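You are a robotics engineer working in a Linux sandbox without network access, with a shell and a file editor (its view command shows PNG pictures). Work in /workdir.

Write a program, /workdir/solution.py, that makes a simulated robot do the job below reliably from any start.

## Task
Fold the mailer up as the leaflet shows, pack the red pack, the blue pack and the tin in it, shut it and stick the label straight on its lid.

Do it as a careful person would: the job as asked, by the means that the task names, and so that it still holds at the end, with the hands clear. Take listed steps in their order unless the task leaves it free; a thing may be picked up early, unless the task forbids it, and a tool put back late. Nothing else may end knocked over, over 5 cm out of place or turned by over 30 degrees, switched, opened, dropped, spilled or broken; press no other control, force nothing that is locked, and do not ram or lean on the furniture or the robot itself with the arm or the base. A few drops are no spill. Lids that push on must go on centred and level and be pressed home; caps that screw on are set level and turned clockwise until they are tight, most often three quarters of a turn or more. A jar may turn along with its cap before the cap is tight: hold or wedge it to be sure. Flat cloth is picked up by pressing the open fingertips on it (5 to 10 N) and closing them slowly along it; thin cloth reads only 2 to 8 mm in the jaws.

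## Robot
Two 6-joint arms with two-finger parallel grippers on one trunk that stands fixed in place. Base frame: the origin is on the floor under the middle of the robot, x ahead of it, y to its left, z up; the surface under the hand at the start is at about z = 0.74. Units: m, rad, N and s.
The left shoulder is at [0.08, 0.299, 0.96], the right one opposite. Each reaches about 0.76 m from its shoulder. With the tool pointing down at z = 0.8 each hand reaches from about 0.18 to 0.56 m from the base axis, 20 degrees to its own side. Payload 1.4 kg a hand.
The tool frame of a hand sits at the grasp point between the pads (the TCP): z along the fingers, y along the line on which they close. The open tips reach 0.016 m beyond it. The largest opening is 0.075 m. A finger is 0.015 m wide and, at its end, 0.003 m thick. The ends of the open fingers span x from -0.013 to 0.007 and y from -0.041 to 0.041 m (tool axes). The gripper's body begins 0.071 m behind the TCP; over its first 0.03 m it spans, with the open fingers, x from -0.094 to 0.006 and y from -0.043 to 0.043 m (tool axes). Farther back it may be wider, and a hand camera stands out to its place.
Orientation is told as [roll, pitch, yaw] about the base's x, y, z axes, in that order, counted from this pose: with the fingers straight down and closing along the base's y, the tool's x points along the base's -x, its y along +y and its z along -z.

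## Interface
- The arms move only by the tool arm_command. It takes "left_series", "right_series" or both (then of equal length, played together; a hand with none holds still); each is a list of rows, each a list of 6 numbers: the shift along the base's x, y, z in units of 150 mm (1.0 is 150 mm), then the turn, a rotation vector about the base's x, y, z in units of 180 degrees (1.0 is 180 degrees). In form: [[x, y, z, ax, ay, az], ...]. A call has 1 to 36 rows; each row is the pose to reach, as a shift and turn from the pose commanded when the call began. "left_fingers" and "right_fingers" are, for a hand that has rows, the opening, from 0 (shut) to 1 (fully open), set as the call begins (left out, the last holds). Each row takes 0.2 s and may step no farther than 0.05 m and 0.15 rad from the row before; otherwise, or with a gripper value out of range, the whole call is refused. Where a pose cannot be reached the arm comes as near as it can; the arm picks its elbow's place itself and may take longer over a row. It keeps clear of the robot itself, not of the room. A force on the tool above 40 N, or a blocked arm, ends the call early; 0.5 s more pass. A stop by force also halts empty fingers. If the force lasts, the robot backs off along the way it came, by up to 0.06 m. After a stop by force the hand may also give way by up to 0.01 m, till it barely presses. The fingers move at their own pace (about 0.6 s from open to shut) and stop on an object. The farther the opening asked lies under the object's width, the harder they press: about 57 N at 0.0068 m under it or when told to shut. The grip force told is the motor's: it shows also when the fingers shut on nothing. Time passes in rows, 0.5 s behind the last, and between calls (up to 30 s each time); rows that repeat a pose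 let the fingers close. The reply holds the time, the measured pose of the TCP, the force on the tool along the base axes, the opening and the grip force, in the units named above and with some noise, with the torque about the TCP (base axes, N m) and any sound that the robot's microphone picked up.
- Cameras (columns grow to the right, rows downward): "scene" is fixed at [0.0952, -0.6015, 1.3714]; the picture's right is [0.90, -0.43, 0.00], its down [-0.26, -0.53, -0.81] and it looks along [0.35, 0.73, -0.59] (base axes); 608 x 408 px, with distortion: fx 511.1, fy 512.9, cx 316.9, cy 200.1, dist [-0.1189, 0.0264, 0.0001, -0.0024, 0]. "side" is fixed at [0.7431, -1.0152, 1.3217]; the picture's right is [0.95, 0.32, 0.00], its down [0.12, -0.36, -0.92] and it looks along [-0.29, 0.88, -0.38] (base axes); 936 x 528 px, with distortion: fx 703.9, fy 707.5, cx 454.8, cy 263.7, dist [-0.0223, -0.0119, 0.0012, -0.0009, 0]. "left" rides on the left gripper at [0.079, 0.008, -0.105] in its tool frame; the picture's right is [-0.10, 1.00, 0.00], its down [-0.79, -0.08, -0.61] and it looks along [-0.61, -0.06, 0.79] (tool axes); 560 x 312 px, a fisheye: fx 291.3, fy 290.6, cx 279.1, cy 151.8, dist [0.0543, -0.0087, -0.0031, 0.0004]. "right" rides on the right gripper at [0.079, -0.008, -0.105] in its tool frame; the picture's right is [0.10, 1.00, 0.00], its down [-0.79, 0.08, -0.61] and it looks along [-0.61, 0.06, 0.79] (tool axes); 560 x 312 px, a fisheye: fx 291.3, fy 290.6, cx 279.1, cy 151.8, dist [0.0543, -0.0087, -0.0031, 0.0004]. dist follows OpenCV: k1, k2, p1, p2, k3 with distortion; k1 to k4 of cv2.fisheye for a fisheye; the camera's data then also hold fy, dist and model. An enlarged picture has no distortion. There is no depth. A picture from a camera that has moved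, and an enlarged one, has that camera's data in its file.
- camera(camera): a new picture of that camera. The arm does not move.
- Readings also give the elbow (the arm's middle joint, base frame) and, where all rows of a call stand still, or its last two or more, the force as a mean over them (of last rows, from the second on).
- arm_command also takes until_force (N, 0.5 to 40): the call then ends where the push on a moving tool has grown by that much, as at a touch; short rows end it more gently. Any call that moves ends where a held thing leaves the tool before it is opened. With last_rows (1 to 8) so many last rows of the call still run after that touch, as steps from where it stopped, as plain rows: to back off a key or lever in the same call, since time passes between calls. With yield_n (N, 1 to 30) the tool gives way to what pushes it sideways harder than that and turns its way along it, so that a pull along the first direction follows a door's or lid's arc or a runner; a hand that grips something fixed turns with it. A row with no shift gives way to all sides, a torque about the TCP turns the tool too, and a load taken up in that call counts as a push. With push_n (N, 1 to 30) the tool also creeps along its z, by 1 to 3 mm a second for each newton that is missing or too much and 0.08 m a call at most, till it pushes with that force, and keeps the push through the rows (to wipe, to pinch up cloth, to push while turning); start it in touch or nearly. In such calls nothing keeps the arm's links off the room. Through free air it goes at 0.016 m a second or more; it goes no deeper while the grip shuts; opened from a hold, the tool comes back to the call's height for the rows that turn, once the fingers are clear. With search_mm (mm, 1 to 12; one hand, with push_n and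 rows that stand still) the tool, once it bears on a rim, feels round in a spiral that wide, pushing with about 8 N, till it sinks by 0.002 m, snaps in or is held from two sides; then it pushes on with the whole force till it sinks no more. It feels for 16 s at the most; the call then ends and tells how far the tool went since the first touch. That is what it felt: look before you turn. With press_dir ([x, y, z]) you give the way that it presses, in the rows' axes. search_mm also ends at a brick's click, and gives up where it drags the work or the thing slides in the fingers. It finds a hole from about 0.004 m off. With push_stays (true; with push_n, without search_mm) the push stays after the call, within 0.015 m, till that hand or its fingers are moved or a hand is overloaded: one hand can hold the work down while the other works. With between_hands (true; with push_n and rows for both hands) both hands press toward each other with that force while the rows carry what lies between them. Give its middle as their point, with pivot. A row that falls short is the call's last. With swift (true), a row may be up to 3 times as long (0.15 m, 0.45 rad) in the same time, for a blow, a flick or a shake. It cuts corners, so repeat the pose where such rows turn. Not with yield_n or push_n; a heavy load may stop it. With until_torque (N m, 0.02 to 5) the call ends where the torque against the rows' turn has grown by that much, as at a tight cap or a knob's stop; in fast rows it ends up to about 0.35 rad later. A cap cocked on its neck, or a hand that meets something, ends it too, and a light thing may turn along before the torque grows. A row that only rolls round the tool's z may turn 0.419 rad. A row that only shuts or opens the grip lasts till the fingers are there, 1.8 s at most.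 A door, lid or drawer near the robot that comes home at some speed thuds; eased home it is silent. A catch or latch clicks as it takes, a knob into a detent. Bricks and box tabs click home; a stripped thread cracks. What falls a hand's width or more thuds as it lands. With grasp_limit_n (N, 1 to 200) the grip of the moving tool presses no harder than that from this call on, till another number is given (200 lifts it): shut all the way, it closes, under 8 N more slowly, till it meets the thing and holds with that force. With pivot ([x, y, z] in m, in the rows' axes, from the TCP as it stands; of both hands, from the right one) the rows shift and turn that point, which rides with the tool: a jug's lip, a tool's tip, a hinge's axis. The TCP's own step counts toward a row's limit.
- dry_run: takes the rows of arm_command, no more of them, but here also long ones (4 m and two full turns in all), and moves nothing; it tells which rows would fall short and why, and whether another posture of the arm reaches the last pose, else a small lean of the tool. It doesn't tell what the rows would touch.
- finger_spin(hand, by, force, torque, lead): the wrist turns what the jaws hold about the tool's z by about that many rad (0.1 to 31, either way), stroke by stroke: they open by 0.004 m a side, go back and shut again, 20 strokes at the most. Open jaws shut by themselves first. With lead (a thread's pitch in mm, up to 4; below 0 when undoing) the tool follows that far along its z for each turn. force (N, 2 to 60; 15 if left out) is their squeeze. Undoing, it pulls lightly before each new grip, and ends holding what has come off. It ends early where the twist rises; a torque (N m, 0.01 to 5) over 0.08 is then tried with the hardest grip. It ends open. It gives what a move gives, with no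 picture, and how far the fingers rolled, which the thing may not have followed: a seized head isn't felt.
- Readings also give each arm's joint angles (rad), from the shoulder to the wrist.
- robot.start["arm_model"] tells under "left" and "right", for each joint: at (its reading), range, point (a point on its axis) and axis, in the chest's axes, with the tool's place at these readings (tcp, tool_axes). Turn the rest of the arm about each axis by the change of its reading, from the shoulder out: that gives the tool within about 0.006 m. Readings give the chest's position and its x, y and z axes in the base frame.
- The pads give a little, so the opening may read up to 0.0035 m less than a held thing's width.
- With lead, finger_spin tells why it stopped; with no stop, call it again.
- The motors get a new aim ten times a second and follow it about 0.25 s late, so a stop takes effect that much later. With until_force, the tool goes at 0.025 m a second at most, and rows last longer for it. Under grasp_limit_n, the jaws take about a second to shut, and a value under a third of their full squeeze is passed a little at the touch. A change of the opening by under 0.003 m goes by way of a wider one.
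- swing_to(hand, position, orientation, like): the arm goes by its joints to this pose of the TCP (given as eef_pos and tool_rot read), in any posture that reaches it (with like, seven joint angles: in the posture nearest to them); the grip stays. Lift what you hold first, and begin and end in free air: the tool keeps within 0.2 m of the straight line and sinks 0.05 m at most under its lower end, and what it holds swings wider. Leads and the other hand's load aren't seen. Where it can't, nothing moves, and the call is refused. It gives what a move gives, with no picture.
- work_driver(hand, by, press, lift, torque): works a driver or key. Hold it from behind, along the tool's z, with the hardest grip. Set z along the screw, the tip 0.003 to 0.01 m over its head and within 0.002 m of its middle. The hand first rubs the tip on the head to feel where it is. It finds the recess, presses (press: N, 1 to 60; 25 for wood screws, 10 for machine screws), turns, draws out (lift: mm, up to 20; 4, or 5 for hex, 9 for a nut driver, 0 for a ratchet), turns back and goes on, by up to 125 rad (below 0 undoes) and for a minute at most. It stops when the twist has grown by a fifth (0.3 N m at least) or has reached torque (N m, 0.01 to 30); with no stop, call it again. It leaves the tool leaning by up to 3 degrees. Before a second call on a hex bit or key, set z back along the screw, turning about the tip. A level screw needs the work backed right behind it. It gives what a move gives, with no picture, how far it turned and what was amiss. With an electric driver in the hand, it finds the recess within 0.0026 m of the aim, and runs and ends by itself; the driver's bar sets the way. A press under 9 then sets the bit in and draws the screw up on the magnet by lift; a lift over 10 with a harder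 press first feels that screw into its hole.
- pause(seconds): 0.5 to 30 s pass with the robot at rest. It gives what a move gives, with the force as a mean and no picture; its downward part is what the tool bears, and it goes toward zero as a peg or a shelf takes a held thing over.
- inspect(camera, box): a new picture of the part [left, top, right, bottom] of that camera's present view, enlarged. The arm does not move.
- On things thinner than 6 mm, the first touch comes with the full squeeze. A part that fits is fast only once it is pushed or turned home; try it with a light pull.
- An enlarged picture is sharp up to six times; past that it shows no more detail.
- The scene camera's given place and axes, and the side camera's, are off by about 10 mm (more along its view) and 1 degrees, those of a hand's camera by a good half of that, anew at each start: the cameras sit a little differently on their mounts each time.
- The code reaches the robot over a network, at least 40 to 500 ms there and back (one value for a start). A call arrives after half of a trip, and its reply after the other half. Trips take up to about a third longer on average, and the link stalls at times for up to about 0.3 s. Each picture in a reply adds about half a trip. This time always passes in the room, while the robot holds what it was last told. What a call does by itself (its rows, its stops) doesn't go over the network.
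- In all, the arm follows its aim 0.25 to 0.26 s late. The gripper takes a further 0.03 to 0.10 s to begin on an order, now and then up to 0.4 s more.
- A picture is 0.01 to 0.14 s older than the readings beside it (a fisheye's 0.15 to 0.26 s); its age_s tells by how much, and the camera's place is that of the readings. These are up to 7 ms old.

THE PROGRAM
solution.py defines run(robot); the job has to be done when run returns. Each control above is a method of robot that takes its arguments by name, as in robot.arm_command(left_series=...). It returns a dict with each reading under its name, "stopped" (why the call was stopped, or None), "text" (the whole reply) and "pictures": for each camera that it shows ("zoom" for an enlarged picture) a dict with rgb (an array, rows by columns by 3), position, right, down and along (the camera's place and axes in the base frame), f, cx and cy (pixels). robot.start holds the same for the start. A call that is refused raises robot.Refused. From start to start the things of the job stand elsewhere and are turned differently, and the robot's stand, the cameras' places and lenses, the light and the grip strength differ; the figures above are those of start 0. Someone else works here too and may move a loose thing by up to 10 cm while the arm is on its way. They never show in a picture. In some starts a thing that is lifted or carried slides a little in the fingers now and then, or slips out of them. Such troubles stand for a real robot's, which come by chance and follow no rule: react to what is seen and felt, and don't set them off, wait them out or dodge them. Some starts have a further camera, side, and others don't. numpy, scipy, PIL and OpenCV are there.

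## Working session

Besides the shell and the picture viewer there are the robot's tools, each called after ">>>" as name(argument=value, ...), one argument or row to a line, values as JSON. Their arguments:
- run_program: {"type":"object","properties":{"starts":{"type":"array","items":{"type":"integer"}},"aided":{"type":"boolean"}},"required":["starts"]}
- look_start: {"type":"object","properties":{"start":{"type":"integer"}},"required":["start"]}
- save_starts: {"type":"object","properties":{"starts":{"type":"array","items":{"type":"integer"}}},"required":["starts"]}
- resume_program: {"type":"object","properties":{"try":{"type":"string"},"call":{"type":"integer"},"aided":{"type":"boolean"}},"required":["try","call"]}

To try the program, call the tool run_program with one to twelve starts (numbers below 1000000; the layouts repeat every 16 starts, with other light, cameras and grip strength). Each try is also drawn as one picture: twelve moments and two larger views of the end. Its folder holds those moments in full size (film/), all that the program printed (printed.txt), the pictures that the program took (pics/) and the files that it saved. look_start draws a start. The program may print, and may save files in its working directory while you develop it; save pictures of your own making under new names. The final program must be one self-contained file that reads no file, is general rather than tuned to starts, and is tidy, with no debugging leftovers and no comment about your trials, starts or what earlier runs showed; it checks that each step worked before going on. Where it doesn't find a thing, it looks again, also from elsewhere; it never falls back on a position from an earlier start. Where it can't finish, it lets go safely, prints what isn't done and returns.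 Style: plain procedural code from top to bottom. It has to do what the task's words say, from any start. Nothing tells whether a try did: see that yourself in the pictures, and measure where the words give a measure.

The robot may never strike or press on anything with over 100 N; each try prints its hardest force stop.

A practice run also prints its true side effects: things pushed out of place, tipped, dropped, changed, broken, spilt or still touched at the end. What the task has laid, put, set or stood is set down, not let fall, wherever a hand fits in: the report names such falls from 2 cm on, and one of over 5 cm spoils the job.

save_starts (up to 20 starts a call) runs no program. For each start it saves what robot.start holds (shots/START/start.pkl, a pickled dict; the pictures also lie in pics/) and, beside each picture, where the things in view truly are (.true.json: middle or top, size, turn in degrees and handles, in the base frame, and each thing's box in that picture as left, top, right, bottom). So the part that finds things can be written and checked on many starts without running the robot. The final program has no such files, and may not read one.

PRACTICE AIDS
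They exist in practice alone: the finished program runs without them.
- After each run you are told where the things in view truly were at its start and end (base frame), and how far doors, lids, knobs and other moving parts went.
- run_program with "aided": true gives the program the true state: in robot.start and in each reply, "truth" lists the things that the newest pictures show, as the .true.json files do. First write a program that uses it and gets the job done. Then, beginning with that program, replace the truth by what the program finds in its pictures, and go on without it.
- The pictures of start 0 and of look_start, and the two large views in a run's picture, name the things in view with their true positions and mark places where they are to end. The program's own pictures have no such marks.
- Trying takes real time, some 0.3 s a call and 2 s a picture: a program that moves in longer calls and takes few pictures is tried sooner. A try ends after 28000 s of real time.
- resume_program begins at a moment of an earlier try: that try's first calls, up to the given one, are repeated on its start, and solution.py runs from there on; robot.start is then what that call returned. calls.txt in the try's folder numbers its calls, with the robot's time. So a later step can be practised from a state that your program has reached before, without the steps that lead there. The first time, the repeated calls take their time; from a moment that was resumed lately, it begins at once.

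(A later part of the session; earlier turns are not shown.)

>>> run_program(
  starts=[0],
  aided=true,
)

```text
start 0: the program ran to its end; ended at 2 s after 9 calls; force stops 0; side effects: none; picture: runs/002_start0/film.png
truly, at the start (base frame, m): mailer middle [0.351, -0.015, 0.741], turned -101.0 degrees; red pack middle [0.387, 0.348, 0.751], turned -72.0 degrees; mailer inside top [0.355, -0.016, 0.743], turned -101.0 degrees; blue pack middle [0.585, 0.233, 0.751], turned -167.0 degrees; tin middle [0.557, 0.364, 0.75], turned -134.0 degrees; label middle [0.494, -0.261, 0.815], turned -104.0 degrees; mailer right outer wall middle [0.327, -0.138, 0.741], turned to -0.0 degrees (shut 90.0, open 0.0); mailer right wall top middle [0.32, -0.17, 0.741], turned to 0.0 degrees (shut 90.0, open 0.0); mailer right front ear middle [0.246, -0.114, 0.741], turned to -0.0 degrees (shut 90.0, open 0.0); mailer right back ear middle [0.411, -0.147, 0.741], turned to 0.0 degrees (shut 90.0, open 0.0); mailer front wall middle [0.268, 0.001, 0.741], turned to 0.0 degrees (shut 90.0, open 0.0); mailer right inner wall middle [0.314, -0.201, 0.741], turned to 0.0 degrees (shut 90.0, open 0.0); mailer left inner wall middle [0.389, 0.17, 0.741], turned to 0.0 degrees (shut 90.0, open 0.0); mailer back wall middle [0.435, -0.032, 0.741], turned to -0.0 degrees (shut 90.0, open 0.0); mailer left wall top middle [0.383, 0.139, 0.741], turned to 0.0 degrees (shut 90.0, open 0.0); mailer left outer wall middle [0.376, 0.107, 0.741], turned to -0.0 degrees (shut 90.0, open 0.0)
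truly, at the end (base frame, m): mailer middle [0.351, -0.015, 0.741], turned -101.0 degrees; red pack middle [0.387, 0.348, 0.751], turned -72.0 degrees; mailer inside top [0.355, -0.016, 0.743], turned -101.0 degrees; blue pack middle [0.585, 0.233, 0.751], turned -167.0 degrees; tin middle [0.557, 0.364, 0.75], turned -134.0 degrees; label middle [0.494, -0.261, 0.815], turned -104.0 degrees; mailer right outer wall middle [0.327, -0.138, 0.741], turned to -0.0 degrees (shut 90.0, open 0.0); mailer right wall top middle [0.32, -0.17, 0.741], turned to 0.0 degrees (shut 90.0, open 0.0); mailer right front ear middle [0.246, -0.114, 0.741], turned to -0.0 degrees (shut 90.0, open 0.0); mailer right back ear middle [0.411, -0.147, 0.741], turned to 0.0 degrees (shut 90.0, open 0.0); mailer front wall middle [0.268, 0.001, 0.741], turned to 0.0 degrees (shut 90.0, open 0.0); mailer right inner wall middle [0.314, -0.201, 0.741], turned to 0.0 degrees (shut 90.0, open 0.0); mailer left inner wall middle [0.389, 0.17, 0.741], turned to 0.0 degrees (shut 90.0, open 0.0); mailer back wall middle [0.435, -0.032, 0.741], turned to -0.0 degrees (shut 90.0, open 0.0); mailer left wall top middle [0.383, 0.139, 0.741], turned to 0.0 degrees (shut 90.0, open 0.0); mailer left outer wall middle [0.376, 0.107, 0.741], turned to -0.0 degrees (shut 90.0, open 0.0)
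truly, parts that move: mailer right outer wall turns from 90 (shut) to 0 (open) degrees: -0 at the start, -0 to -0 on the way, -0 at the end; mailer right wall top turns from 90 (shut) to 0 (open) degrees: 0 at the start, 0 to 0 on the way, 0 at the end; mailer right front ear turns from 90 (shut) to 0 (open) degrees: -0 at the start, -0 to -0 on the way, -0 at the end; mailer right back ear turns from 90 (shut) to 0 (open) degrees: 0 at the start, 0 to 0 on the way, 0 at the end; mailer front wall turns from 90 (shut) to 0 (open) degrees: 0 at the start, 0 to 0 on the way, 0 at the end; mailer right inner wall turns from 90 (shut) to 0 (open) degrees: 0 at the start, 0 to 0 on the way, 0 at the end; mailer left inner wall turns from 90 (shut) to 0 (open) degrees: 0 at the start, 0 to 0 on the way, 0 at the end; mailer back wall turns from 90 (shut) to 0 (open) degrees: -0 at the start, -0 to -0 on the way, -0 at the end
['Refused', 'start']
{'position': array([ 0.0952, -0.6015,  1.3714]), 'right': array([ 0.9016, -0.4327,  0.    ]), 'down': array([-0.2563, -0.5342, -0.8056]), 'along': array([ 0.3485,  0.7263, -0.5925]), 'f': 2008.8, 'cx': -272.9, 'cy': 606.5, 'age_s': 0.072, 'rgb': (410, 608, 3)}
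3.93 times; it has an f, cx and cy of its own
```

```bash
cd /workdir && ls runs/*/ runs/*/pics runs/*/film; python3 -c "
from PIL import Image
import glob
fs=sorted(glob.glob('runs/002_start0/pics/*zoom*.png'))
print([(f,Image.open(f).size) for f in fs])
W=Image.new('RGB',(1216,1000))
for j in range(4): W.paste(Image.open(fs[j]),((j%2)*608,(j//2)*500))
W.save('tmp/a.png')
W=Image.new('RGB',(1800,1100))
for j in range(3): W.paste(Image.open(fs[4+j]),((j%3)*608,0))
for j in range(2): W.paste(Image.open(fs[7+j]),((j%3)*900,500))
W.save('tmp/b.png')
"
```

```text
runs/002_start0/:
calls.txt
film
film.png
pics
printed.txt
solution.py

runs/002_start0/film:
00_0s.png
01_0s.png
02_0s.png
03_0s.png
04_0s.png
05_0s.png
06_2s.png
07_2s.png
08_2s.png
09_2s.png
10_2s.png
11_2s.png

runs/002_start0/pics:
000_left.json
000_left.png
000_right.json
000_right.png
000_scene.json
000_scene.png
000_side.json
000_side.png
001_zoom.json
001_zoom.png
002_zoom.json
002_zoom.png
003_zoom.json
003_zoom.png
004_zoom.json
004_zoom.png
005_zoom.json
005_zoom.png
006_zoom.json
006_zoom.png
007_zoom.json
007_zoom.png
008_zoom.json
008_zoom.png
009_zoom.json
009_zoom.png
[('runs/002_start0/pics/001_zoom.png', (608, 410)), ('runs/002_start0/pics/002_zoom.png', (608, 410)), ('runs/002_start0/pics/003_zoom.png', (608, 410)), ('runs/002_start0/pics/004_zoom.png', (608, 410)), ('runs/002_start0/pics/005_zoom.png', (608, 410)), ('runs/002_start0/pics/006_zoom.png', (608, 410)), ('runs/002_start0/pics/007_zoom.png', (608, 410)), ('runs/002_start0/pics/008_zoom.png', (936, 526)), ('runs/002_start0/pics/009_zoom.png', (936, 526))]
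```

View /workdir/tmp/a.png

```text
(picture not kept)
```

View /workdir/tmp/b.png

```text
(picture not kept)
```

```bash
cd /workdir && python3 -c "
import json,pickle,numpy as np
names=set()
for i in range(16):
    T={}
    import glob
    for f in glob.glob(f'shots/{i}/pics/*.true.json'):
        d=json.load(open(f))
        T.update({t['name']:t for t in d['things']})
    names|=set(T)
    s=pickle.load(open(f'shots/{i}/start.pkl','rb'))
    m=T['mailer']
    print(i,'mailer',m['centre'],m['size'],'back dir %.0f'%((m['yaw']+90+180)%360-180),'| label',T['label']['centre'],T['label']['size'],T['label']['yaw'])
    print('    ',[(n,T[n]['centre'][:2],T[n]['yaw']) for n in ['red pack','blue pack','tin']], 'cam',s['pictures']['scene']['position'], s['pictures']['side']['position'] if 'side' in s['pictures'] else None, s['chest position'][2],len(T),T['red pack']['size'],T['tin']['size'])
print(names)
"
```

```text
0 mailer [0.351, -0.015, 0.741] [0.191, 0.113, 0.003] back dir -11 | label [0.494, -0.261, 0.815] [0.06, 0.088, 0.0] -104.0
     [('red pack', [0.387, 0.348], -72.0), ('blue pack', [0.585, 0.233], -167.0), ('tin', [0.557, 0.364], -134.0)] cam [ 0.0952 -0.6015  1.3714] [ 0.7431 -1.0152  1.3217] 0.96 16 [0.082, 0.043, 0.023] [0.05, 0.05, 0.021]
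1 mailer [0.291, -0.079, 0.741] [0.191, 0.113, 0.003] back dir -17 | label [0.417, -0.337, 0.815] [0.06, 0.088, 0.0] -81.0
     [('red pack', [0.424, 0.196], 165.0), ('blue pack', [0.357, 0.345], 80.0), ('tin', [0.229, 0.23], -37.0)] cam [ 0.3443 -0.741   1.3694] [-0.1099 -1.4538  1.5036] 0.96 16 [0.082, 0.043, 0.023] [0.05, 0.05, 0.021]
2 mailer [0.295, 0.063, 0.741] [0.191, 0.113, 0.003] back dir -7 | label [0.527, -0.326, 0.815] [0.06, 0.088, 0.0] -129.0
     [('red pack', [0.272, 0.331], -143.0), ('blue pack', [0.404, 0.329], -86.0), ('tin', [0.514, 0.273], -173.0)] cam [ 0.1727 -0.7135  1.4106] [ 0.3827 -1.5745  1.4199] 0.9601 16 [0.082, 0.043, 0.023] [0.05, 0.05, 0.021]
3 mailer [0.284, 0.048, 0.741] [0.191, 0.113, 0.003] back dir -17 | label [0.232, -0.31, 0.815] [0.06, 0.088, 0.0] -75.0
     [('red pack', [0.525, 0.297], -146.0), ('blue pack', [0.389, 0.408], -52.0), ('tin', [0.27, 0.391], 87.0)] cam [ 0.6538 -0.3999  1.6491] [0.1065 0.3274 1.7848] 0.9602 16 [0.082, 0.043, 0.023] [0.05, 0.05, 0.021]
4 mailer [0.403, 0.15, 0.741] [0.191, 0.113, 0.003] back dir -28 | label [0.586, -0.268, 0.815] [0.06, 0.088, 0.0] -81.0
     [('red pack', [0.367, 0.456], -153.0), ('blue pack', [0.494, 0.415], 163.0), ('tin', [0.589, 0.315], 180.0)] cam [ 0.4317 -0.7252  1.3539] [-0.2704 -0.9166  1.2397] 0.9601 16 [0.082, 0.043, 0.023] [0.05, 0.05, 0.021]
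5 mailer [0.368, -0.039, 0.741] [0.191, 0.113, 0.003] back dir -16 | label [0.437, -0.316, 0.815] [0.06, 0.088, 0.0] -112.0
     [('red pack', [0.257, 0.352], 55.0), ('blue pack', [0.402, 0.252], -140.0), ('tin', [0.583, 0.176], -11.0)] cam [ 0.0505 -0.6485  1.4547] [-0.0829 -1.5205  1.3493] 0.96 16 [0.082, 0.043, 0.023] [0.05, 0.05, 0.021]
6 mailer [0.294, 0.041, 0.741] [0.191, 0.113, 0.003] back dir 35 | label [0.25, -0.307, 0.815] [0.06, 0.088, 0.0] -77.0
     [('red pack', [0.396, 0.419], -160.0), ('blue pack', [0.29, 0.332], -40.0), ('tin', [0.496, 0.39], 23.0)] cam [ 0.7141 -0.4457  1.585 ] [-0.0058 -0.7931  1.1236] 0.9602 16 [0.082, 0.043, 0.023] [0.05, 0.05, 0.021]
7 mailer [0.412, 0.12, 0.741] [0.191, 0.113, 0.003] back dir -15 | label [0.386, -0.252, 0.815] [0.06, 0.088, 0.0] -103.0
     [('red pack', [0.377, 0.404], 148.0), ('blue pack', [0.506, 0.407], 56.0), ('tin', [0.689, 0.347], 22.0)] cam [ 0.7585 -0.5611  1.4771] [ 0.0621 -0.7038  1.1576] 0.9599 16 [0.082, 0.043, 0.023] [0.05, 0.05, 0.021]
8 mailer [0.491, -0.024, 0.741] [0.191, 0.113, 0.003] back dir 140 | label [0.577, -0.297, 0.815] [0.06, 0.088, 0.0] -59.0
     [('red pack', [0.407, 0.306], 70.0), ('blue pack', [0.498, 0.305], -70.0), ('tin', [0.6, 0.319], -130.0)] cam [ 0.226  -0.5007  1.5804] [-0.0848 -0.9977  1.3382] 0.96 16 [0.082, 0.043, 0.023] [0.05, 0.05, 0.021]
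9 mailer [0.472, 0.045, 0.741] [0.191, 0.113, 0.003] back dir -132 | label [0.682, -0.321, 0.815] [0.06, 0.088, 0.0] -52.0
     [('red pack', [0.471, 0.291], -143.0), ('blue pack', [0.687, 0.133], 175.0), ('tin', [0.612, 0.272], -129.0)] cam [ 0.2682 -0.6059  1.5263] [-0.1226 -1.0194  1.2402] 0.9601 16 [0.082, 0.043, 0.023] [0.05, 0.05, 0.021]
10 mailer [0.356, 0.07, 0.741] [0.191, 0.113, 0.003] back dir 8 | label [0.583, -0.236, 0.815] [0.06, 0.088, 0.0] -94.0
     [('red pack', [0.371, 0.382], -5.0), ('blue pack', [0.496, 0.364], 75.0), ('tin', [0.607, 0.333], 4.0)] cam [ 0.6855 -0.3897  1.5829] [ 0.21   -0.6977  1.2488] 0.9601 16 [0.082, 0.043, 0.023] [0.05, 0.05, 0.021]
11 mailer [0.467, 0.008, 0.741] [0.191, 0.113, 0.003] back dir 64 | label [0.32, -0.168, 0.815] [0.06, 0.088, 0.0] -119.0
     [('red pack', [0.327, 0.259], 151.0), ('blue pack', [0.402, 0.386], -127.0), ('tin', [0.622, 0.399], 32.0)] cam [ 0.3219 -0.5712  1.4905] [ 0.0578 -1.453   1.2956] 0.9601 16 [0.082, 0.043, 0.023] [0.05, 0.05, 0.021]
12 mailer [0.352, 0.043, 0.741] [0.191, 0.113, 0.003] back dir 16 | label [0.511, -0.24, 0.815] [0.06, 0.088, 0.0] -55.0
     [('red pack', [0.355, 0.411], -101.0), ('blue pack', [0.44, 0.308], 23.0), ('tin', [0.558, 0.309], 139.0)] cam [ 0.7063 -0.3805  1.6127] [ 0.2173 -0.7274  1.2226] 0.96 16 [0.082, 0.043, 0.023] [0.05, 0.05, 0.021]
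13 mailer [0.463, 0.002, 0.741] [0.191, 0.113, 0.003] back dir -18 | label [0.44, -0.282, 0.815] [0.06, 0.088, 0.0] -96.0
     [('red pack', [0.392, 0.255], -168.0), ('blue pack', [0.532, 0.354], -139.0), ('tin', [0.651, 0.321], -114.0)] cam [ 0.5175 -0.6313  1.4912] [ 0.1452 -1.1071  1.2219] 0.9599 16 [0.082, 0.043, 0.023] [0.05, 0.05, 0.021]
14 mailer [0.399, 0.039, 0.741] [0.191, 0.113, 0.003] back dir -24 | label [0.418, -0.31, 0.815] [0.06, 0.088, 0.0] -64.0
     [('red pack', [0.607, 0.182], -65.0), ('blue pack', [0.619, 0.369], -2.0), ('tin', [0.352, 0.306], 37.0)] cam [ 0.7021 -0.597   1.4699] [ 0.1576 -0.8078  1.057 ] 0.96 16 [0.082, 0.043, 0.023] [0.05, 0.05, 0.021]
15 mailer [0.476, 0.121, 0.741] [0.191, 0.113, 0.003] back dir -116 | label [0.347, -0.381, 0.815] [0.06, 0.088, 0.0] -52.0
     [('red pack', [0.379, 0.353], -146.0), ('blue pack', [0.593, 0.334], -27.0), ('tin', [0.283, 0.35], 170.0)] cam [ 0.1506 -0.7634  1.4684] [-0.3526 -1.4539  1.4752] 0.9599 16 [0.082, 0.043, 0.023] [0.05, 0.05, 0.021]
{'mailer left inner wall', 'mailer front wall', 'mailer left back ear', 'mailer right wall top', 'label feeder', 'mailer left front ear', 'mailer lid', 'mailer left outer wall', 'mailer left lid wing', 'blue pack', 'red pack', 'mailer back wall', 'label', 'mailer right front ear', 'mailer inside', 'mailer right lid wing', 'mailer right back ear', 'mailer', 'mailer right inner wall', 'mailer tuck flap', 'mailer left wall top', 'mailer right outer wall', 'tin'}
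```

```bash
cd /workdir && cat > tmp/geo.py <<'E'
import json,pickle,numpy as np,glob,collections
acc=collections.defaultdict(list)
for i in range(16):
    T={}
    for f in glob.glob(f'shots/{i}/pics/*.true.json'):
        d=json.load(open(f))
        T.update({t['name']:t for t in d['things']})
    m=T['mailer']; c=np.array(m['centre'])
    a=np.radians(m['yaw']+90)
    if 'mailer left inner wall' in T and 'mailer right inner wall' in T:
        d=np.array(T['mailer left inner wall']['handles'][0])-T['mailer right inner wall']['handles'][0]
        a=np.arctan2(d[1],d[0])-np.pi/2
    R=np.array([[np.cos(a),np.sin(a),0],[-np.sin(a),np.cos(a),0],[0,0,1]])
    for n,t in T.items():
        if 'pivot' in t:
            acc[n].append(np.r_[R@(t['centre']-c),R@(t['pivot']-c),R@t['axis']/1000,R@(t['handles'][0]-c) if 'handles' in t else [0,0,0],t['now']/1000,np.array(t['shut_open'])/1000])
    if 'label feeder' in T: print(i,T['label feeder'],T['label'])
np.set_printoptions(precision=1,suppress=True,linewidth=200)
for n,v in sorted(acc.items()): print('%-26s'%n,len(v),np.mean(v,0)*1000)
E
python3 tmp/geo.py; pip list 2>/dev/null | head -50; which gcc g++ cc
```

```text
11 {'name': 'label feeder', 'centre': [0.354, -0.187, 0.777], 'size': [0.12, 0.118, 0.075], 'yaw': -119.0, 'tilt': 0, 'foot_top_z': [0.74, 0.815], 'box': [-49, 84, 42, 193]} {'name': 'label', 'centre': [0.32, -0.168, 0.815], 'size': [0.06, 0.088, 0.0], 'yaw': -119.0, 'tilt': 0, 'foot_top_z': [0.814, 0.816], 'box': [-46, 99, -3, 164]}
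mailer back wall           9 [85.9 -0.1  0.  56.5 -0.2  0.  -0.  -1.   0.   0.   0.   0.   0.  90.   0. ]
mailer front wall          13 [-85.1   0.1   0.  -56.4   0.    0.    0.    1.    0.    0.    0.    0.    0.   90.    0. ]
mailer left back ear       4 [ 84.1 117.    0.   85.9  92.3   0.    1.   -0.    0.   80.  136.8   0.    0.   90.    0. ]
mailer left front ear      12 [-84.1 117.5   0.  -86.3  92.5   0.    1.   -0.    0.  -80.2 137.1   0.    0.   90.    0. ]
mailer left inner wall     13 [ -0.  188.9   0.   -0.1 160.6   0.    1.   -0.    0.    0.  209.9   0.    0.   90.    0. ]
mailer left lid wing       5 [170.1 105.9   0.  167.3  84.6   0.    1.    0.    0.  181.8 125.5   0.    0.   90.    0. ]
mailer left outer wall     11 [ -0.2 125.    0.   -0.1  95.7   0.    1.    0.    0.    0.    0.    0.    0.   90.    0. ]
mailer left wall top       13 [ -0.  157.3   0.    0.  153.8   0.    1.   -0.    0.    0.    0.    0.    0.   90.    0. ]
mailer lid                 5 [169.   -0.1   0.  114.3   0.2   0.   -0.   -1.    0.    0.    0.    0.    0.   90.    0. ]
mailer right back ear      14 [  84.3 -117.4    0.    86.4  -92.5    0.    -1.     0.     0.    80.4 -137.1    0.     0.    90.     0. ]
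mailer right front ear     14 [ -84.1 -117.3    0.   -86.1  -92.5    0.    -1.     0.     0.   -80.3 -137.     0.     0.    90.     0. ]
mailer right inner wall    12 [   0.1 -189.3    0.     0.3 -160.5    0.    -1.    -0.     0.     0.1 -209.8    0.     0.    90.     0. ]
mailer right lid wing      3 [ 171.1 -105.7    0.   168.3  -84.     0.    -1.    -0.     0.   182.7 -125.1    0.     0.    90.     0. ]
mailer right outer wall    14 [  -0.  -125.     0.     0.   -95.9    0.    -1.     0.     0.     0.     0.     0.     0.    90.     0. ]
mailer right wall top      14 [  -0.1 -157.4    0.     0.  -154.     0.    -1.     0.     0.     0.     0.     0.     0.    90.     0. ]
mailer tuck flap           3 [249.7   0.5   0.  223.9   0.4   0.    0.   -1.    0.  267.5   0.5   0.    0.   90.    0. ]which: no gcc in (/usr/local/sbin:/usr/local/bin:/usr/sbin:/usr/bin:/sbin:/bin)
which: no g++ in (/usr/local/sbin:/usr/local/bin:/usr/sbin:/usr/bin:/sbin:/bin)
which: no cc in (/usr/local/sbin:/usr/local/bin:/usr/sbin:/usr/bin:/sbin:/bin)
```

```bash
cd /workdir
cat > solution.py <<'E'
import numpy as np, pickle, time, os
def run(robot):
    print(os.getcwd(), os.listdir('.'), time.time())
    t=time.time()
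    r=robot.arm_command(right_series=[[0,0,0,0,0,0]]*3)
    print(r['text'], list(r.keys()), list(r.get('pictures',{})), time.time()-t)
    t=time.time()
    r=robot.arm_command(right_series=[[0,-0.02*i,0,0,0,0.1*i/30] for i in range(1,31)])
    print(r['text'], time.time()-t)
    t=time.time()
    r=robot.dry_run(right_series=[[1,0,0,0,0,0],[2,0,0,0,0,0],[3,0,0,0,0,0]])
    print(r, time.time()-t)
    t=time.time()
    r=robot.camera(camera='right')
    print(r['text'], list(r.keys()), time.time()-t)
    t=time.time()
    r=robot.pause(seconds=5)
    print(list(r.keys()), time.time()-t)
    print(type(r.get('truth')), str(r.get('truth'))[:300])
E
```

```text
(no output)
```

>>> run_program(
  starts=[0],
  aided=true,
)

```text
start 0: the program ran to its end; ended at 14 s after 5 calls; force stops 0; side effects: none; picture: runs/003_start0/film.png
truly, at the start (base frame, m): mailer middle [0.351, -0.015, 0.741], turned -101.0 degrees; red pack middle [0.387, 0.348, 0.751], turned -72.0 degrees; mailer inside top [0.355, -0.016, 0.743], turned -101.0 degrees; blue pack middle [0.585, 0.233, 0.751], turned -167.0 degrees; tin middle [0.557, 0.364, 0.75], turned -134.0 degrees; label middle [0.494, -0.261, 0.815], turned -104.0 degrees; mailer right outer wall middle [0.327, -0.138, 0.741], turned to -0.0 degrees (shut 90.0, open 0.0); mailer right wall top middle [0.32, -0.17, 0.741], turned to 0.0 degrees (shut 90.0, open 0.0); mailer right front ear middle [0.246, -0.114, 0.741], turned to -0.0 degrees (shut 90.0, open 0.0); mailer right back ear middle [0.411, -0.147, 0.741], turned to 0.0 degrees (shut 90.0, open 0.0); mailer front wall middle [0.268, 0.001, 0.741], turned to 0.0 degrees (shut 90.0, open 0.0); mailer right inner wall middle [0.314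, -0.201, 0.741], turned to 0.0 degrees (shut 90.0, open 0.0); mailer left inner wall middle [0.389, 0.17, 0.741], turned to 0.0 degrees (shut 90.0, open 0.0); mailer back wall middle [0.435, -0.032, 0.741], turned to -0.0 degrees (shut 90.0, open 0.0); mailer left wall top middle [0.383, 0.139, 0.741], turned to 0.0 degrees (shut 90.0, open 0.0); mailer left outer wall middle [0.376, 0.107, 0.741], turned to -0.0 degrees (shut 90.0, open 0.0)
truly, at the end (base frame, m): mailer middle [0.351, -0.015, 0.741], turned -101.0 degrees; red pack middle [0.387, 0.348, 0.751], turned -72.0 degrees; mailer inside top [0.355, -0.016, 0.743], turned -101.0 degrees; blue pack middle [0.585, 0.233, 0.751], turned -167.0 degrees; tin middle [0.557, 0.364, 0.75], turned -134.0 degrees; label middle [0.494, -0.261, 0.815], turned -104.0 degrees; mailer right wall top middle [0.32, -0.17, 0.741], turned to 0.0 degrees (shut 90.0, open 0.0); mailer right inner wall middle [0.314, -0.201, 0.741], turned to 0.0 degrees (shut 90.0, open 0.0); mailer right outer wall middle [0.327, -0.138, 0.741], turned to -0.0 degrees (shut 90.0, open 0.0); mailer right front ear middle [0.246, -0.114, 0.741], turned to -0.0 degrees (shut 90.0, open 0.0); mailer right back ear middle [0.411, -0.147, 0.741], turned to 0.0 degrees (shut 90.0, open 0.0); mailer left inner wall middle [0.389, 0.17, 0.741], turned to 0.0 degrees (shut 90.0, open 0.0); mailer left wall top middle [0.383, 0.139, 0.741], turned to 0.0 degrees (shut 90.0, open 0.0); mailer left outer wall middle [0.376, 0.107, 0.741], turned to -0.0 degrees (shut 90.0, open 0.0); mailer left front ear middle [0.292, 0.116, 0.741], turned to -0.0 degrees (shut 90.0, open 0.0); mailer right lid wing middle [0.497, -0.153, 0.741], turned to 0.0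 degrees (shut 90.0, open 0.0)
truly, parts that move: mailer right outer wall turns from 90 (shut) to 0 (open) degrees: -0 at the start, -0 to -0 on the way, -0 at the end; mailer right wall top turns from 90 (shut) to 0 (open) degrees: 0 at the start, 0 to 0 on the way, 0 at the end; mailer right front ear turns from 90 (shut) to 0 (open) degrees: -0 at the start, -0 to -0 on the way, -0 at the end; mailer right back ear turns from 90 (shut) to 0 (open) degrees: 0 at the start, 0 to 0 on the way, 0 at the end; mailer front wall turns from 90 (shut) to 0 (open) degrees: 0 at the start, 0 to 0 on the way, 0 at the end; mailer right inner wall turns from 90 (shut) to 0 (open) degrees: 0 at the start, 0 to 0 on the way, 0 at the end; mailer left inner wall turns from 90 (shut) to 0 (open) degrees: 0 at the start, 0 to 0 on the way, 0 at the end; mailer back wall turns from 90 (shut) to 0 (open) degrees: -0 at the start, -0 to -0 on the way, -0 at the end
'mailer right outer wall', 'centre': [0.327, -0.138, 0.741], 'moves': 'turns', 'axis': [-0.98, 0.2, 0.0], 'pivot': [0.332, -0.109, 0.741], 'now': -0.0, 'shut_open': [90.0, 0.0]}, {'name': 'mailer right back ear', 'centre': [0.411, -0.147, 0.741], 'handles': [[0.403, -0.166, 0.741]], 'moves': 'turns', 'axis': [-0.98, 0.2, 0.0], 'pivot': [0.418, -0.123, 0.741], 'now': 0.0, 'shut_open': [90.0, 0.0]}, {'name': 'mailer right front ear', 'centre': [0.246, -0.114, 0.741], 'handles': [[0.246, -0.134, 0.741]], 'moves': 'turns', 'axis': [-0.98, 0.2, 0.0], 'pivot': [0.249, -0.089, 0.741], 'now': -0.0, 'shut_open': [90.0, 0.0]}, {'name': 'mailer left inner wall', 'centre': [0.389, 0.17, 0.741], 'handles': [[0.393, 0.19, 0.741]], 'moves': 'turns', 'axis': [0.98, -0.2, 0.0], 'pivot': [0.383, 0.142, 0.741], 'now': 0.0, 'shut_open': [90.0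, 0.0]}, {'name': 'mailer left wall top', 'centre': [0.383, 0.139, 0.741], 'moves': 'turns', 'axis': [0.98, -0.2, 0.0], 'pivot': [0.382, 0.135, 0.741], 'now': 0.0, 'shut_open': [90.0, 0.0]}, {'name': 'mailer left outer wall', 'centre': [0.376, 0.107, 0.741], 'moves': 'turns', 'axis': [0.98, -0.2, 0.0], 'pivot': [0.37, 0.078, 0.741], 'now': -0.0, 'shut_open': [90.0, 0.0]}, {'name': 'mailer left front ear', 'centre': [0.292, 0.116, 0.741], 'handles': [[0.3, 0.135, 0.741]], 'moves': 'turns', 'axis': [0.98, -0.2, 0.0], 'pivot': [0.285, 0.092, 0.741], 'now': -0.0, 'shut_open': [90.0, 0.0]}, {'name': 'mailer right lid wing', 'centre': [0.497, -0.153, 0.741], 'handles': [[0.505, -0.175, 0.741]], 'moves': 'turns', 'axis': [-0.98, 0.2, 0.0], 'pivot': [0.499, -0.132, 0.741], 'now': 0.0, 'shut_open': [90.0, 0.0]}], 'pictures': {}} 0.5628609657287598
taken ['stopped', 'text', 'taken', 'truth', 'pictures'] 0.9521389007568359
['stopped', 'text', 'time', 'left_eef_pos', 'left_tool_rot', 'left_ft_force', 'left_mean force', 'left_wrist_torque', 'left_width', 'left_grip_force', 'left_joint angles', 'left_elbow', 'right_eef_pos', 'right_tool_rot', 'right_ft_force', 'right_mean force', 'right_wrist_torque', 'right_width', 'right_grip_force', 'right_joint angles', 'right_elbow', 'chest position', 'chest axes', 'truth', 'pictures'] 3.313643217086792
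<class 'list'> [{'name': 'mailer', 'centre': [0.351, -0.015, 0.741], 'size': [0.191, 0.113, 0.003], 'yaw': -101.0, 'tilt': 0, 'foot_top_z': [0.74, 0.743]}, {'name': 'red pack', 'centre': [0.387, 0.348, 0.751], 'size': [0.082, 0.043, 0.023], 'yaw': -72.0, 'tilt': 0, 'foot_top_z': [0.74, 0.763]}, {'name': 'mailer in
```

```bash
cd /workdir && cut -c1-700 runs/003_start0/printed.txt | head -60; cut -c1-300 runs/003_start0/calls.txt
```

```text
/workdir/runs/003_start0 ['.link', 'solution.py', 'printed.txt', 'pics'] 1798035725.8709064
time: 1.2
left_eef_pos: [0.361, 0.2781, 0.9557]
left_tool_rot: [0.011, -0.005, 0.0]
left_ft_force: [0.2, -0.4, 1.2]
left_mean force: [0.06, 0.14, -0.04]
left_wrist_torque: [0.0, 0.04, 0.03]
left_width: 0.0751
left_grip_force: 0.1
left_joint angles: [0.07, 0.281, 0.0, 1.599, 1.258, 1.583, 0.07]
left_elbow: [0.1529, 0.294, 1.2141]
right_eef_pos: [0.3212, -0.0879, 0.9564]
right_tool_rot: [0.01, -0.002, 0.003]
right_ft_force: [-0.1, -0.1, 0.2]
right_mean force: [-0.24, -0.02, -0.1]
right_wrist_torque: [-0.04, 0.07, 0.01]
right_width: 0.0751
right_grip_force: 0.0
right_joint angles: [0.604, 0.379, 0.0, 1.466, 1.29, 1.564, 0.6]
right_elbow: [0.1572, -0.2331, 1.2051]
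right joints allow a turn about the tool's z of: [1.396, -2.793]
chest position: [0.0003, 0.0001, 0.96]
chest axes: [[1.0, 0.0, 0.0], [0.0, 1.0, 0.0], [0.0, 0.0, 1.0]] ['stopped', 'text', 'time', 'left_eef_pos', 'left_tool_rot', 'left_ft_force', 'left_mean force', 'left_wrist_torque', 'left_width', 'left_grip_force', 'left_joint angles', 'left_elbow', 'right_eef_pos', 'right_tool_rot', 'right_ft_force', 'right_mean force', 'right_wrist_torque', 'right_width', 'right_grip_force', 'right_joint angles', 'right_elbow', "right joints allow a turn about the tool's z of", 'chest position', 'chest axes', 'truth', 'pictures'] [] 1.0558500289916992
time: 7.9
left_eef_pos: [0.361, 0.2781, 0.9557]
left_tool_rot: [0.011, -0.005, 0.0]
left_ft_force: [-0.5, -0.3, 0.4]
left_wrist_torque: [0.01, -0.02, -0.01]
left_width: 0.0751
left_grip_force: 0.1
left_joint angles: [0.07, 0.281, 0.0, 1.599, 1.258, 1.583, 0.07]
left_elbow: [0.1529, 0.294, 1.2141]
right_eef_pos: [0.3204, -0.177, 0.9546]
right_tool_rot: [0.005, 0.007, 0.317]
right_ft_force: [1.8, 0.2, 0.2]
right_wrist_torque: [0.01, 0.03, -0.02]
right_width: 0.0751
right_grip_force: 0.0
right_joint angles: [0.422, 0.237, 0.0, 1.66, 1.25, 1.566, 0.105]
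right_elbow: [0.135, -0.266, 1.217]
right joints allow a turn about the tool's z of: [1.92, -2.269]
chest position: [0.0003, 0.0001, 0.96]
chest axes: [[1.0, 0.0, 0.0], [0.0, 1.0, 0.0], [0.0, 0.0, 1.0]] 4.467443227767944
{'stopped': None, 'text': 'right hand would fall short: row 1, 2, 3 (row 1: joint 4 at its end (1 is at the shoulder); short by 0.014 m and 0.0 rad; no clear posture reaches the last pose from here)', 'right hand would fall short': 'row 1, 2, 3 (row 1: joint 4 at its end (1 is at the shoulder); short by 0.014 m and 0.0 rad; no clear posture reaches the last pose from here)', 'truth': [{'name': 'mailer', 'centre': [0.351, -0.015, 0.741], 'size': [0.191, 0.113, 0.003], 'yaw': -101.0, 'tilt': 0, 'foot_top_z': [0.74, 0.743]}, {'name': 'red pack', 'centre': [0.387, 0.348, 0.751], 'size': [0.082, 0.043, 0.023], 'yaw': -72.0, 'tilt': 0, 'foot_top_z': [0.74, 0.763]}, {'name': 'mailer inside', 'top':
taken ['stopped', 'text', 'taken', 'truth', 'pictures'] 0.9521389007568359
['stopped', 'text', 'time', 'left_eef_pos', 'left_tool_rot', 'left_ft_force', 'left_mean force', 'left_wrist_torque', 'left_width', 'left_grip_force', 'left_joint angles', 'left_elbow', 'right_eef_pos', 'right_tool_rot', 'right_ft_force', 'right_mean force', 'right_wrist_torque', 'right_width', 'right_grip_force', 'right_joint angles', 'right_elbow', 'chest position', 'chest axes', 'truth', 'pictures'] 3.313643217086792
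<class 'list'> [{'name': 'mailer', 'centre': [0.351, -0.015, 0.741], 'size': [0.191, 0.113, 0.003], 'yaw': -101.0, 'tilt': 0, 'foot_top_z': [0.74, 0.743]}, {'name': 'red pack', 'centre': [0.387, 0.348, 0.751], 'size': [0.082, 0.043, 0.023], 'yaw': -72.0, 'tilt': 0, 'foot_top_z': [0.74, 0.763]}, {'name': 'mailer in
1 1.2 s arm_command
2 7.9 s arm_command
3 8.1 s dry_run
4 8.3 s camera
5 14.1 s pause
```

```bash
mkdir -p /workdir/dev && cd /workdir && cat > dev/base.py <<'E'
import numpy as np, cv2, pickle, time
from scipy.spatial.transform import Rotation as Rot
np.set_printoptions(precision=4,suppress=True,linewidth=170)
DOWN=np.diag([-1.,1.,-1.])
def rv(v): return Rot.from_rotvec(v).as_matrix()
def logr(R): return Rot.from_matrix(R).as_rotvec()
def rx(d): return rv([np.radians(d),0,0])
def ry(d): return rv([0,np.radians(d),0])
def rz(d): return rv([0,0,np.radians(d)])
def pose(R,p):
    T=np.eye(4);T[:3,:3]=R;T[:3,3]=p;return T
def inv(T): return pose(T[:3,:3].T,-T[:3,:3].T@T[:3,3])
def app(T,P): return np.asarray(P,float)@T[:3,:3].T+T[:3,3]
def read_pose(r,h): return pose(Rot.from_euler('xyz',r[h+'_tool_rot']).as_matrix()@DOWN,r[h+'_eef_pos'])
def cam_pose(p):
    R=np.array([p['right'],p['down'],p['along']],float).T
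    u,_,v=np.linalg.svd(R)
    return pose(u@v,p['position'])
def project(p,C,P):
    X=app(inv(C),P); z=np.maximum(X[...,2],1e-6); x=X[...,0]/z; y=X[...,1]/z
    if p.get('model')=='fisheye':
        k=p['dist']; r=np.hypot(X[...,0],X[...,1])+1e-12; t=np.arctan2(r,X[...,2]); t2=t*t
        s=t*(1+t2*(k[0]+t2*(k[1]+t2*(k[2]+t2*k[3]))))/r; x=X[...,0]*s;y=X[...,1]*s
    elif p.get('model')=='radial':
        k1,k2,p1,p2,k3=p['dist']; r2=np.minimum(x*x+y*y,1.5); s=1+r2*(k1+r2*(k2+r2*k3))
        x,y=x*s+2*p1*x*y+p2*(r2+2*x*x),y*s+p1*(r2+2*y*y)+2*p2*x*y
    return np.stack([p['f']*x+p['cx'],p.get('fy',p['f'])*y+p['cy']],-1)
def rays(p,C,uv):
    uv=np.asarray(uv,float).reshape(-1,1,2)
    K=np.array([[p['f'],0,p['cx']],[0,p.get('fy',p['f']),p['cy']],[0,0,1]])
    if p.get('model')=='fisheye': xy=cv2.fisheye.undistortPoints(uv,K,np.array(p['dist'],float))
    else: xy=cv2.undistortPoints(uv,K,np.array(p.get('dist',[0]*5),float))
    d=np.c_[xy.reshape(-1,2),np.ones(len(uv))]@C[:3,:3].T
    return d/np.linalg.norm(d,axis=1,keepdims=True)
def on_plane(p,C,uv,z):
    d=rays(p,C,uv); return C[:3,3]+d*((z-C[2,3])/d[:,2])[:,None]
J=[0,1,3,4,5,6]
def arm_model(start,h):
    m=start['arm_model'][h]; c=np.array(start['chest position'])
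    return dict(at=np.array(m['at'])[J],range=np.array(m['range'])[J],point=np.array(m['point'])[J]+c,
      axis=np.array([np.array(m['axis'][j])/np.linalg.norm(m['axis'][j]) for j in J]),tool=pose(Rot.from_matrix(np.array(m['tool_axes']).T).as_matrix(),m['tcp']+c))
def rod(a,t):
    K=np.array([[0,-a[2],a[1]],[a[2],0,-a[0]],[-a[1],a[0],0]]); return np.eye(3)+np.sin(t)*K+(1-np.cos(t))*K@K
def fk(m,q,full=False):
    T=np.eye(4);ax=[];pt=[];Ts=[]
    for i in range(6):
        R=rod(m['axis'][i],q[i]-m['at'][i]); ax.append(T[:3,:3]@m['axis'][i]); pt.append(app(T,m['point'][i]))
        T=T@pose(R,m['point'][i]-R@m['point'][i]);Ts.append(T)
    T=T@m['tool']
    if not full: return T
    ax=np.array(ax);pt=np.array(pt)
    return T,np.r_[np.cross(ax,T[:3,3]-pt).T,ax.T],pt,Ts
def ik(m,G,q,it=60):
    q=np.array(q,float)
    for _ in range(it):
        T,Jc,_,_=fk(m,q,True); e=np.r_[G[:3,3]-T[:3,3],0.2*logr(G[:3,:3]@T[:3,:3].T)]
        if np.abs(e).max()<2e-5: break
        Jc[3:]*=0.2
        d=np.linalg.solve(Jc.T@Jc+1e-4*np.eye(6),Jc.T@e); d*=min(1,0.4/np.abs(d).max())
        q=np.clip(q+d,m['range'][:,0],m['range'][:,1])
    return q,np.linalg.norm(e)
def loadpic(f):
    import json
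    from PIL import Image
    p=json.load(open(f.replace('.png','.json'))); p['rgb']=np.array(Image.open(f).convert('RGB')); return p
def save(f,a): cv2.imwrite(f,np.ascontiguousarray(a[...,::-1]) if a.ndim==3 else a)
def tile(ims,n):
    h=max(i.shape[0] for i in ims);w=max(i.shape[1] for i in ims)
    W=np.zeros((h*((len(ims)+n-1)//n),w*n,3),np.uint8)
    for k,i in enumerate(ims): W[k//n*h:k//n*h+i.shape[0],k%n*w:k%n*w+i.shape[1]]=i if i.ndim==3 else i[...,None]
    return W
S={}
def init(robot):
    S.update(robot=robot,r=robot.start,cmd={h:read_pose(robot.start,h) for h in('left','right')},log=[])
def now(h): return read_pose(S['r'],h)
def joints(h): return np.array(S['r'][h+'_joint angles'])[J]
def lerp(A,B,t): return pose(rv(t*logr(B[:3,:3]@A[:3,:3].T))@A[:3,:3],A[:3,3]+t*(B[:3,3]-A[:3,3]))
def play(paths,step=0.03,turn=0.12,fingers={},hold=0,**kw):
    n=max(len(p) for p in paths.values()); rows={h:[] for h in paths}; last={h:S['cmd'][h] for h in paths}
    for i in range(n):
        g={h:p[min(i,len(p)-1)] for h,p in paths.items()}
        k=max(1,int(np.ceil(max(max(np.linalg.norm(g[h][:3,3]-last[h][:3,3])/step,np.linalg.norm(logr(g[h][:3,:3]@last[h][:3,:3].T))/turn) for h in g))))
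        for h in g: rows[h]+=[lerp(last[h],g[h],(j+1)/k) for j in range(k)]
        last=g
    for h in rows: rows[h]+=[rows[h][-1]]*hold
    N=len(next(iter(rows.values())))
    for a in range(0,N,36):
        arg=dict(kw)
        for h in rows:
            c=S['cmd'][h]
            arg[h+'_series']=[[float(x) for x in np.r_[(T[:3,3]-c[:3,3])/0.15,logr(T[:3,:3]@c[:3,:3].T)/np.pi]] for T in rows[h][a:a+36]]
            if h in fingers: arg[h+'_fingers']=fingers[h]
        r=S['robot'].arm_command(**arg); S['r']=r
        for h in rows: S['cmd'][h]=rows[h][a:a+36][-1]
        if r['stopped']:
            print('STOP',r['stopped'])
            for h in rows: S['cmd'][h]=now(h)
            return r
    return r
def pic(cam,box=None,tag=''):
    r=S['robot'].camera(camera=cam) if box is None else S['robot'].inspect(camera=cam,box=[int(b) for b in box])
    p=r['pictures'][cam if box is None else 'zoom']
    S['truth']=r.get('truth')
    S['log'].append(dict(cam=cam,tag=tag,pic=p,truth=r.get('truth'),r={k:v for k,v in S['r'].items() if k not in('pictures','truth','text')},cmd=dict(S['cmd'])))
    return p
def zoom_at(cam,P,rad,tag=''):
    p=S['robot'].start['pictures'][cam] if cam in S['robot'].start['pictures'] else S.setdefault('p'+cam,None) or pic(cam)
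    S['p'+cam]=p
    C=cam_pose(p); c=project(p,C,np.array(P)); s=rad*p['f']/app(inv(C),P)[2]; H,W=p['rgb'].shape[:2]
    return pic(cam,[max(0,c[0]-s),max(0,c[1]-s),min(W,c[0]+s),min(H,c[1]+s)],tag)
def dump(): pickle.dump(S['log'],open('log.pkl','wb'))
E
cat > solution.py <<'E'
import sys; sys.path.insert(0,'/workdir/dev')
from base import *
def run(robot):
    init(robot)
    play({'left':[pose(DOWN,[0.25,0.45,1.0])],'right':[pose(DOWN,[0.25,-0.45,1.0])]})
    c=np.array([0.352,0.043,0.743]);R=rz(16)
    zoom_at('scene',c+R@[0.08,0,0],0.25)
    for u,v in [(-0.05,-0.13),(0.05,-0.16),(0.18,-0.08),(0.2,0.08),(0.05,0.15),(-0.05,0.13),(-0.05,0)]:
        zoom_at('scene',c+R@[u,v,0],0.08)
    dump()
E
```

```text
(no output)
```

>>> run_program(
  starts=[12],
  aided=true,
)

```text
start 12: the program ran to its end; ended at 9 s after 9 calls; force stops 0; side effects: none; picture: runs/004_start12/film.png
truly, at the start (base frame, m): mailer middle [0.352, 0.043, 0.741], turned -74.0 degrees; red pack middle [0.355, 0.411, 0.751], turned -101.0 degrees; mailer inside top [0.356, 0.044, 0.743], turned -74.0 degrees; blue pack middle [0.44, 0.308, 0.751], turned 23.0 degrees; tin middle [0.558, 0.309, 0.75], turned 139.0 degrees; label middle [0.511, -0.24, 0.815], turned -55.0 degrees; mailer right front ear middle [0.304, -0.093, 0.741], turned to -0.0 degrees (shut 90.0, open 0.0); mailer front wall middle [0.27, 0.02, 0.741], turned to 0.0 degrees (shut 90.0, open 0.0); mailer right outer wall middle [0.387, -0.077, 0.741], turned to -0.0 degrees (shut 90.0, open 0.0); mailer right wall top middle [0.396, -0.108, 0.741], turned to 0.0 degrees (shut 90.0, open 0.0); mailer right inner wall middle [0.404, -0.139, 0.741], turned to 0.0 degrees (shut 90.0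, open 0.0); mailer left inner wall middle [0.3, 0.225, 0.741], turned to 0.0 degrees (shut 90.0, open 0.0); mailer left wall top middle [0.309, 0.194, 0.741], turned to 0.0 degrees (shut 90.0, open 0.0); mailer left front ear middle [0.239, 0.133, 0.741], turned to -0.0 degrees (shut 90.0, open 0.0); mailer left outer wall middle [0.318, 0.163, 0.741], turned to -0.0 degrees (shut 90.0, open 0.0); mailer right back ear middle [0.465, -0.046, 0.741], turned to 0.0 degrees (shut 90.0, open 0.0)
truly, at the end (base frame, m): mailer middle [0.352, 0.043, 0.741], turned -74.0 degrees; red pack middle [0.355, 0.411, 0.751], turned -101.0 degrees; mailer inside top [0.356, 0.044, 0.743], turned -74.0 degrees; blue pack middle [0.44, 0.308, 0.751], turned 23.0 degrees; tin middle [0.558, 0.309, 0.75], turned 139.0 degrees; label middle [0.511, -0.24, 0.815], turned -55.0 degrees; red cord tip middle [0.377, -0.456, 0.746], turned -90.0 degrees; red cord tip middle [0.377, -0.414, 0.746], turned -90.0 degrees; orange cord tip middle [0.377, -0.504, 0.746], turned -90.0 degrees; orange cord tip middle [0.377, -0.546, 0.746], turned -90.0 degrees; red drawcord middle [0.458, -0.435, 0.743]; mailer left inner wall middle [0.3, 0.225, 0.741], turned to 0.0 degrees (shut 90.0, open 0.0); orange drawcord middle [0.458, -0.525, 0.743]; mailer left wall top middle [0.309, 0.194, 0.741], turned to 0.0 degrees (shut 90.0, open 0.0); mailer left outer wall middle [0.318, 0.163, 0.741], turned to -0.0 degrees (shut 90.0, open 0.0); mailer left back ear middle [0.401, 0.179, 0.741], turned to 0.0 degrees (shut 90.0, open 0.0)
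truly, parts that move: mailer right front ear turns from 90 (shut) to 0 (open) degrees: -0 at the start, -0 to -0 on the way, -0 at the end; mailer front wall turns from 90 (shut) to 0 (open) degrees: 0 at the start, 0 to 0 on the way, 0 at the end; mailer right outer wall turns from 90 (shut) to 0 (open) degrees: -0 at the start, -0 to -0 on the way, -0 at the end; mailer right wall top turns from 90 (shut) to 0 (open) degrees: 0 at the start, 0 to 0 on the way, 0 at the end; mailer right inner wall turns from 90 (shut) to 0 (open) degrees: 0 at the start, 0 to 0 on the way, 0 at the end; mailer left inner wall turns from 90 (shut) to 0 (open) degrees: 0 at the start, 0 to 0 on the way, 0 at the end; mailer left wall top turns from 90 (shut) to 0 (open) degrees: 0 at the start, 0 to 0 on the way, 0 at the end; mailer left front ear turns from 90 (shut) to 0 (open) degrees: -0 at the start, -0 to -0 on the way, -0 at the end
```

```bash
cd /workdir && cat > tmp/ortho.py <<'E'
import sys; sys.path.insert(0,'/workdir/dev')
from base import *
L=pickle.load(open('runs/004_start12/log.pkl','rb'))
M=pose(rz(16),[0.352,0.043,0.743])
s=3
us=np.arange(-140*s,300*s)/s; vs=np.arange(-245*s,245*s)/s
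U,V=np.meshgrid(us,-vs)
P=app(M,np.stack([U,V,0*U],-1)/1000)
out=None
for e in L:
    p=e['pic']; uv=project(p,cam_pose(p),P).astype(np.float32)
    im=cv2.remap(p['rgb'],uv[...,0],uv[...,1],cv2.INTER_CUBIC); H,W=p['rgb'].shape[:2]
    ok=(uv[...,0]>2)&(uv[...,0]<W-3)&(uv[...,1]>2)&(uv[...,1]<H-3)
    if out is None: out=im
    else: out[ok]=im[ok]
save('tmp/ortho.png',out)
E
python3 tmp/ortho.py
```

```text
(no output)
```

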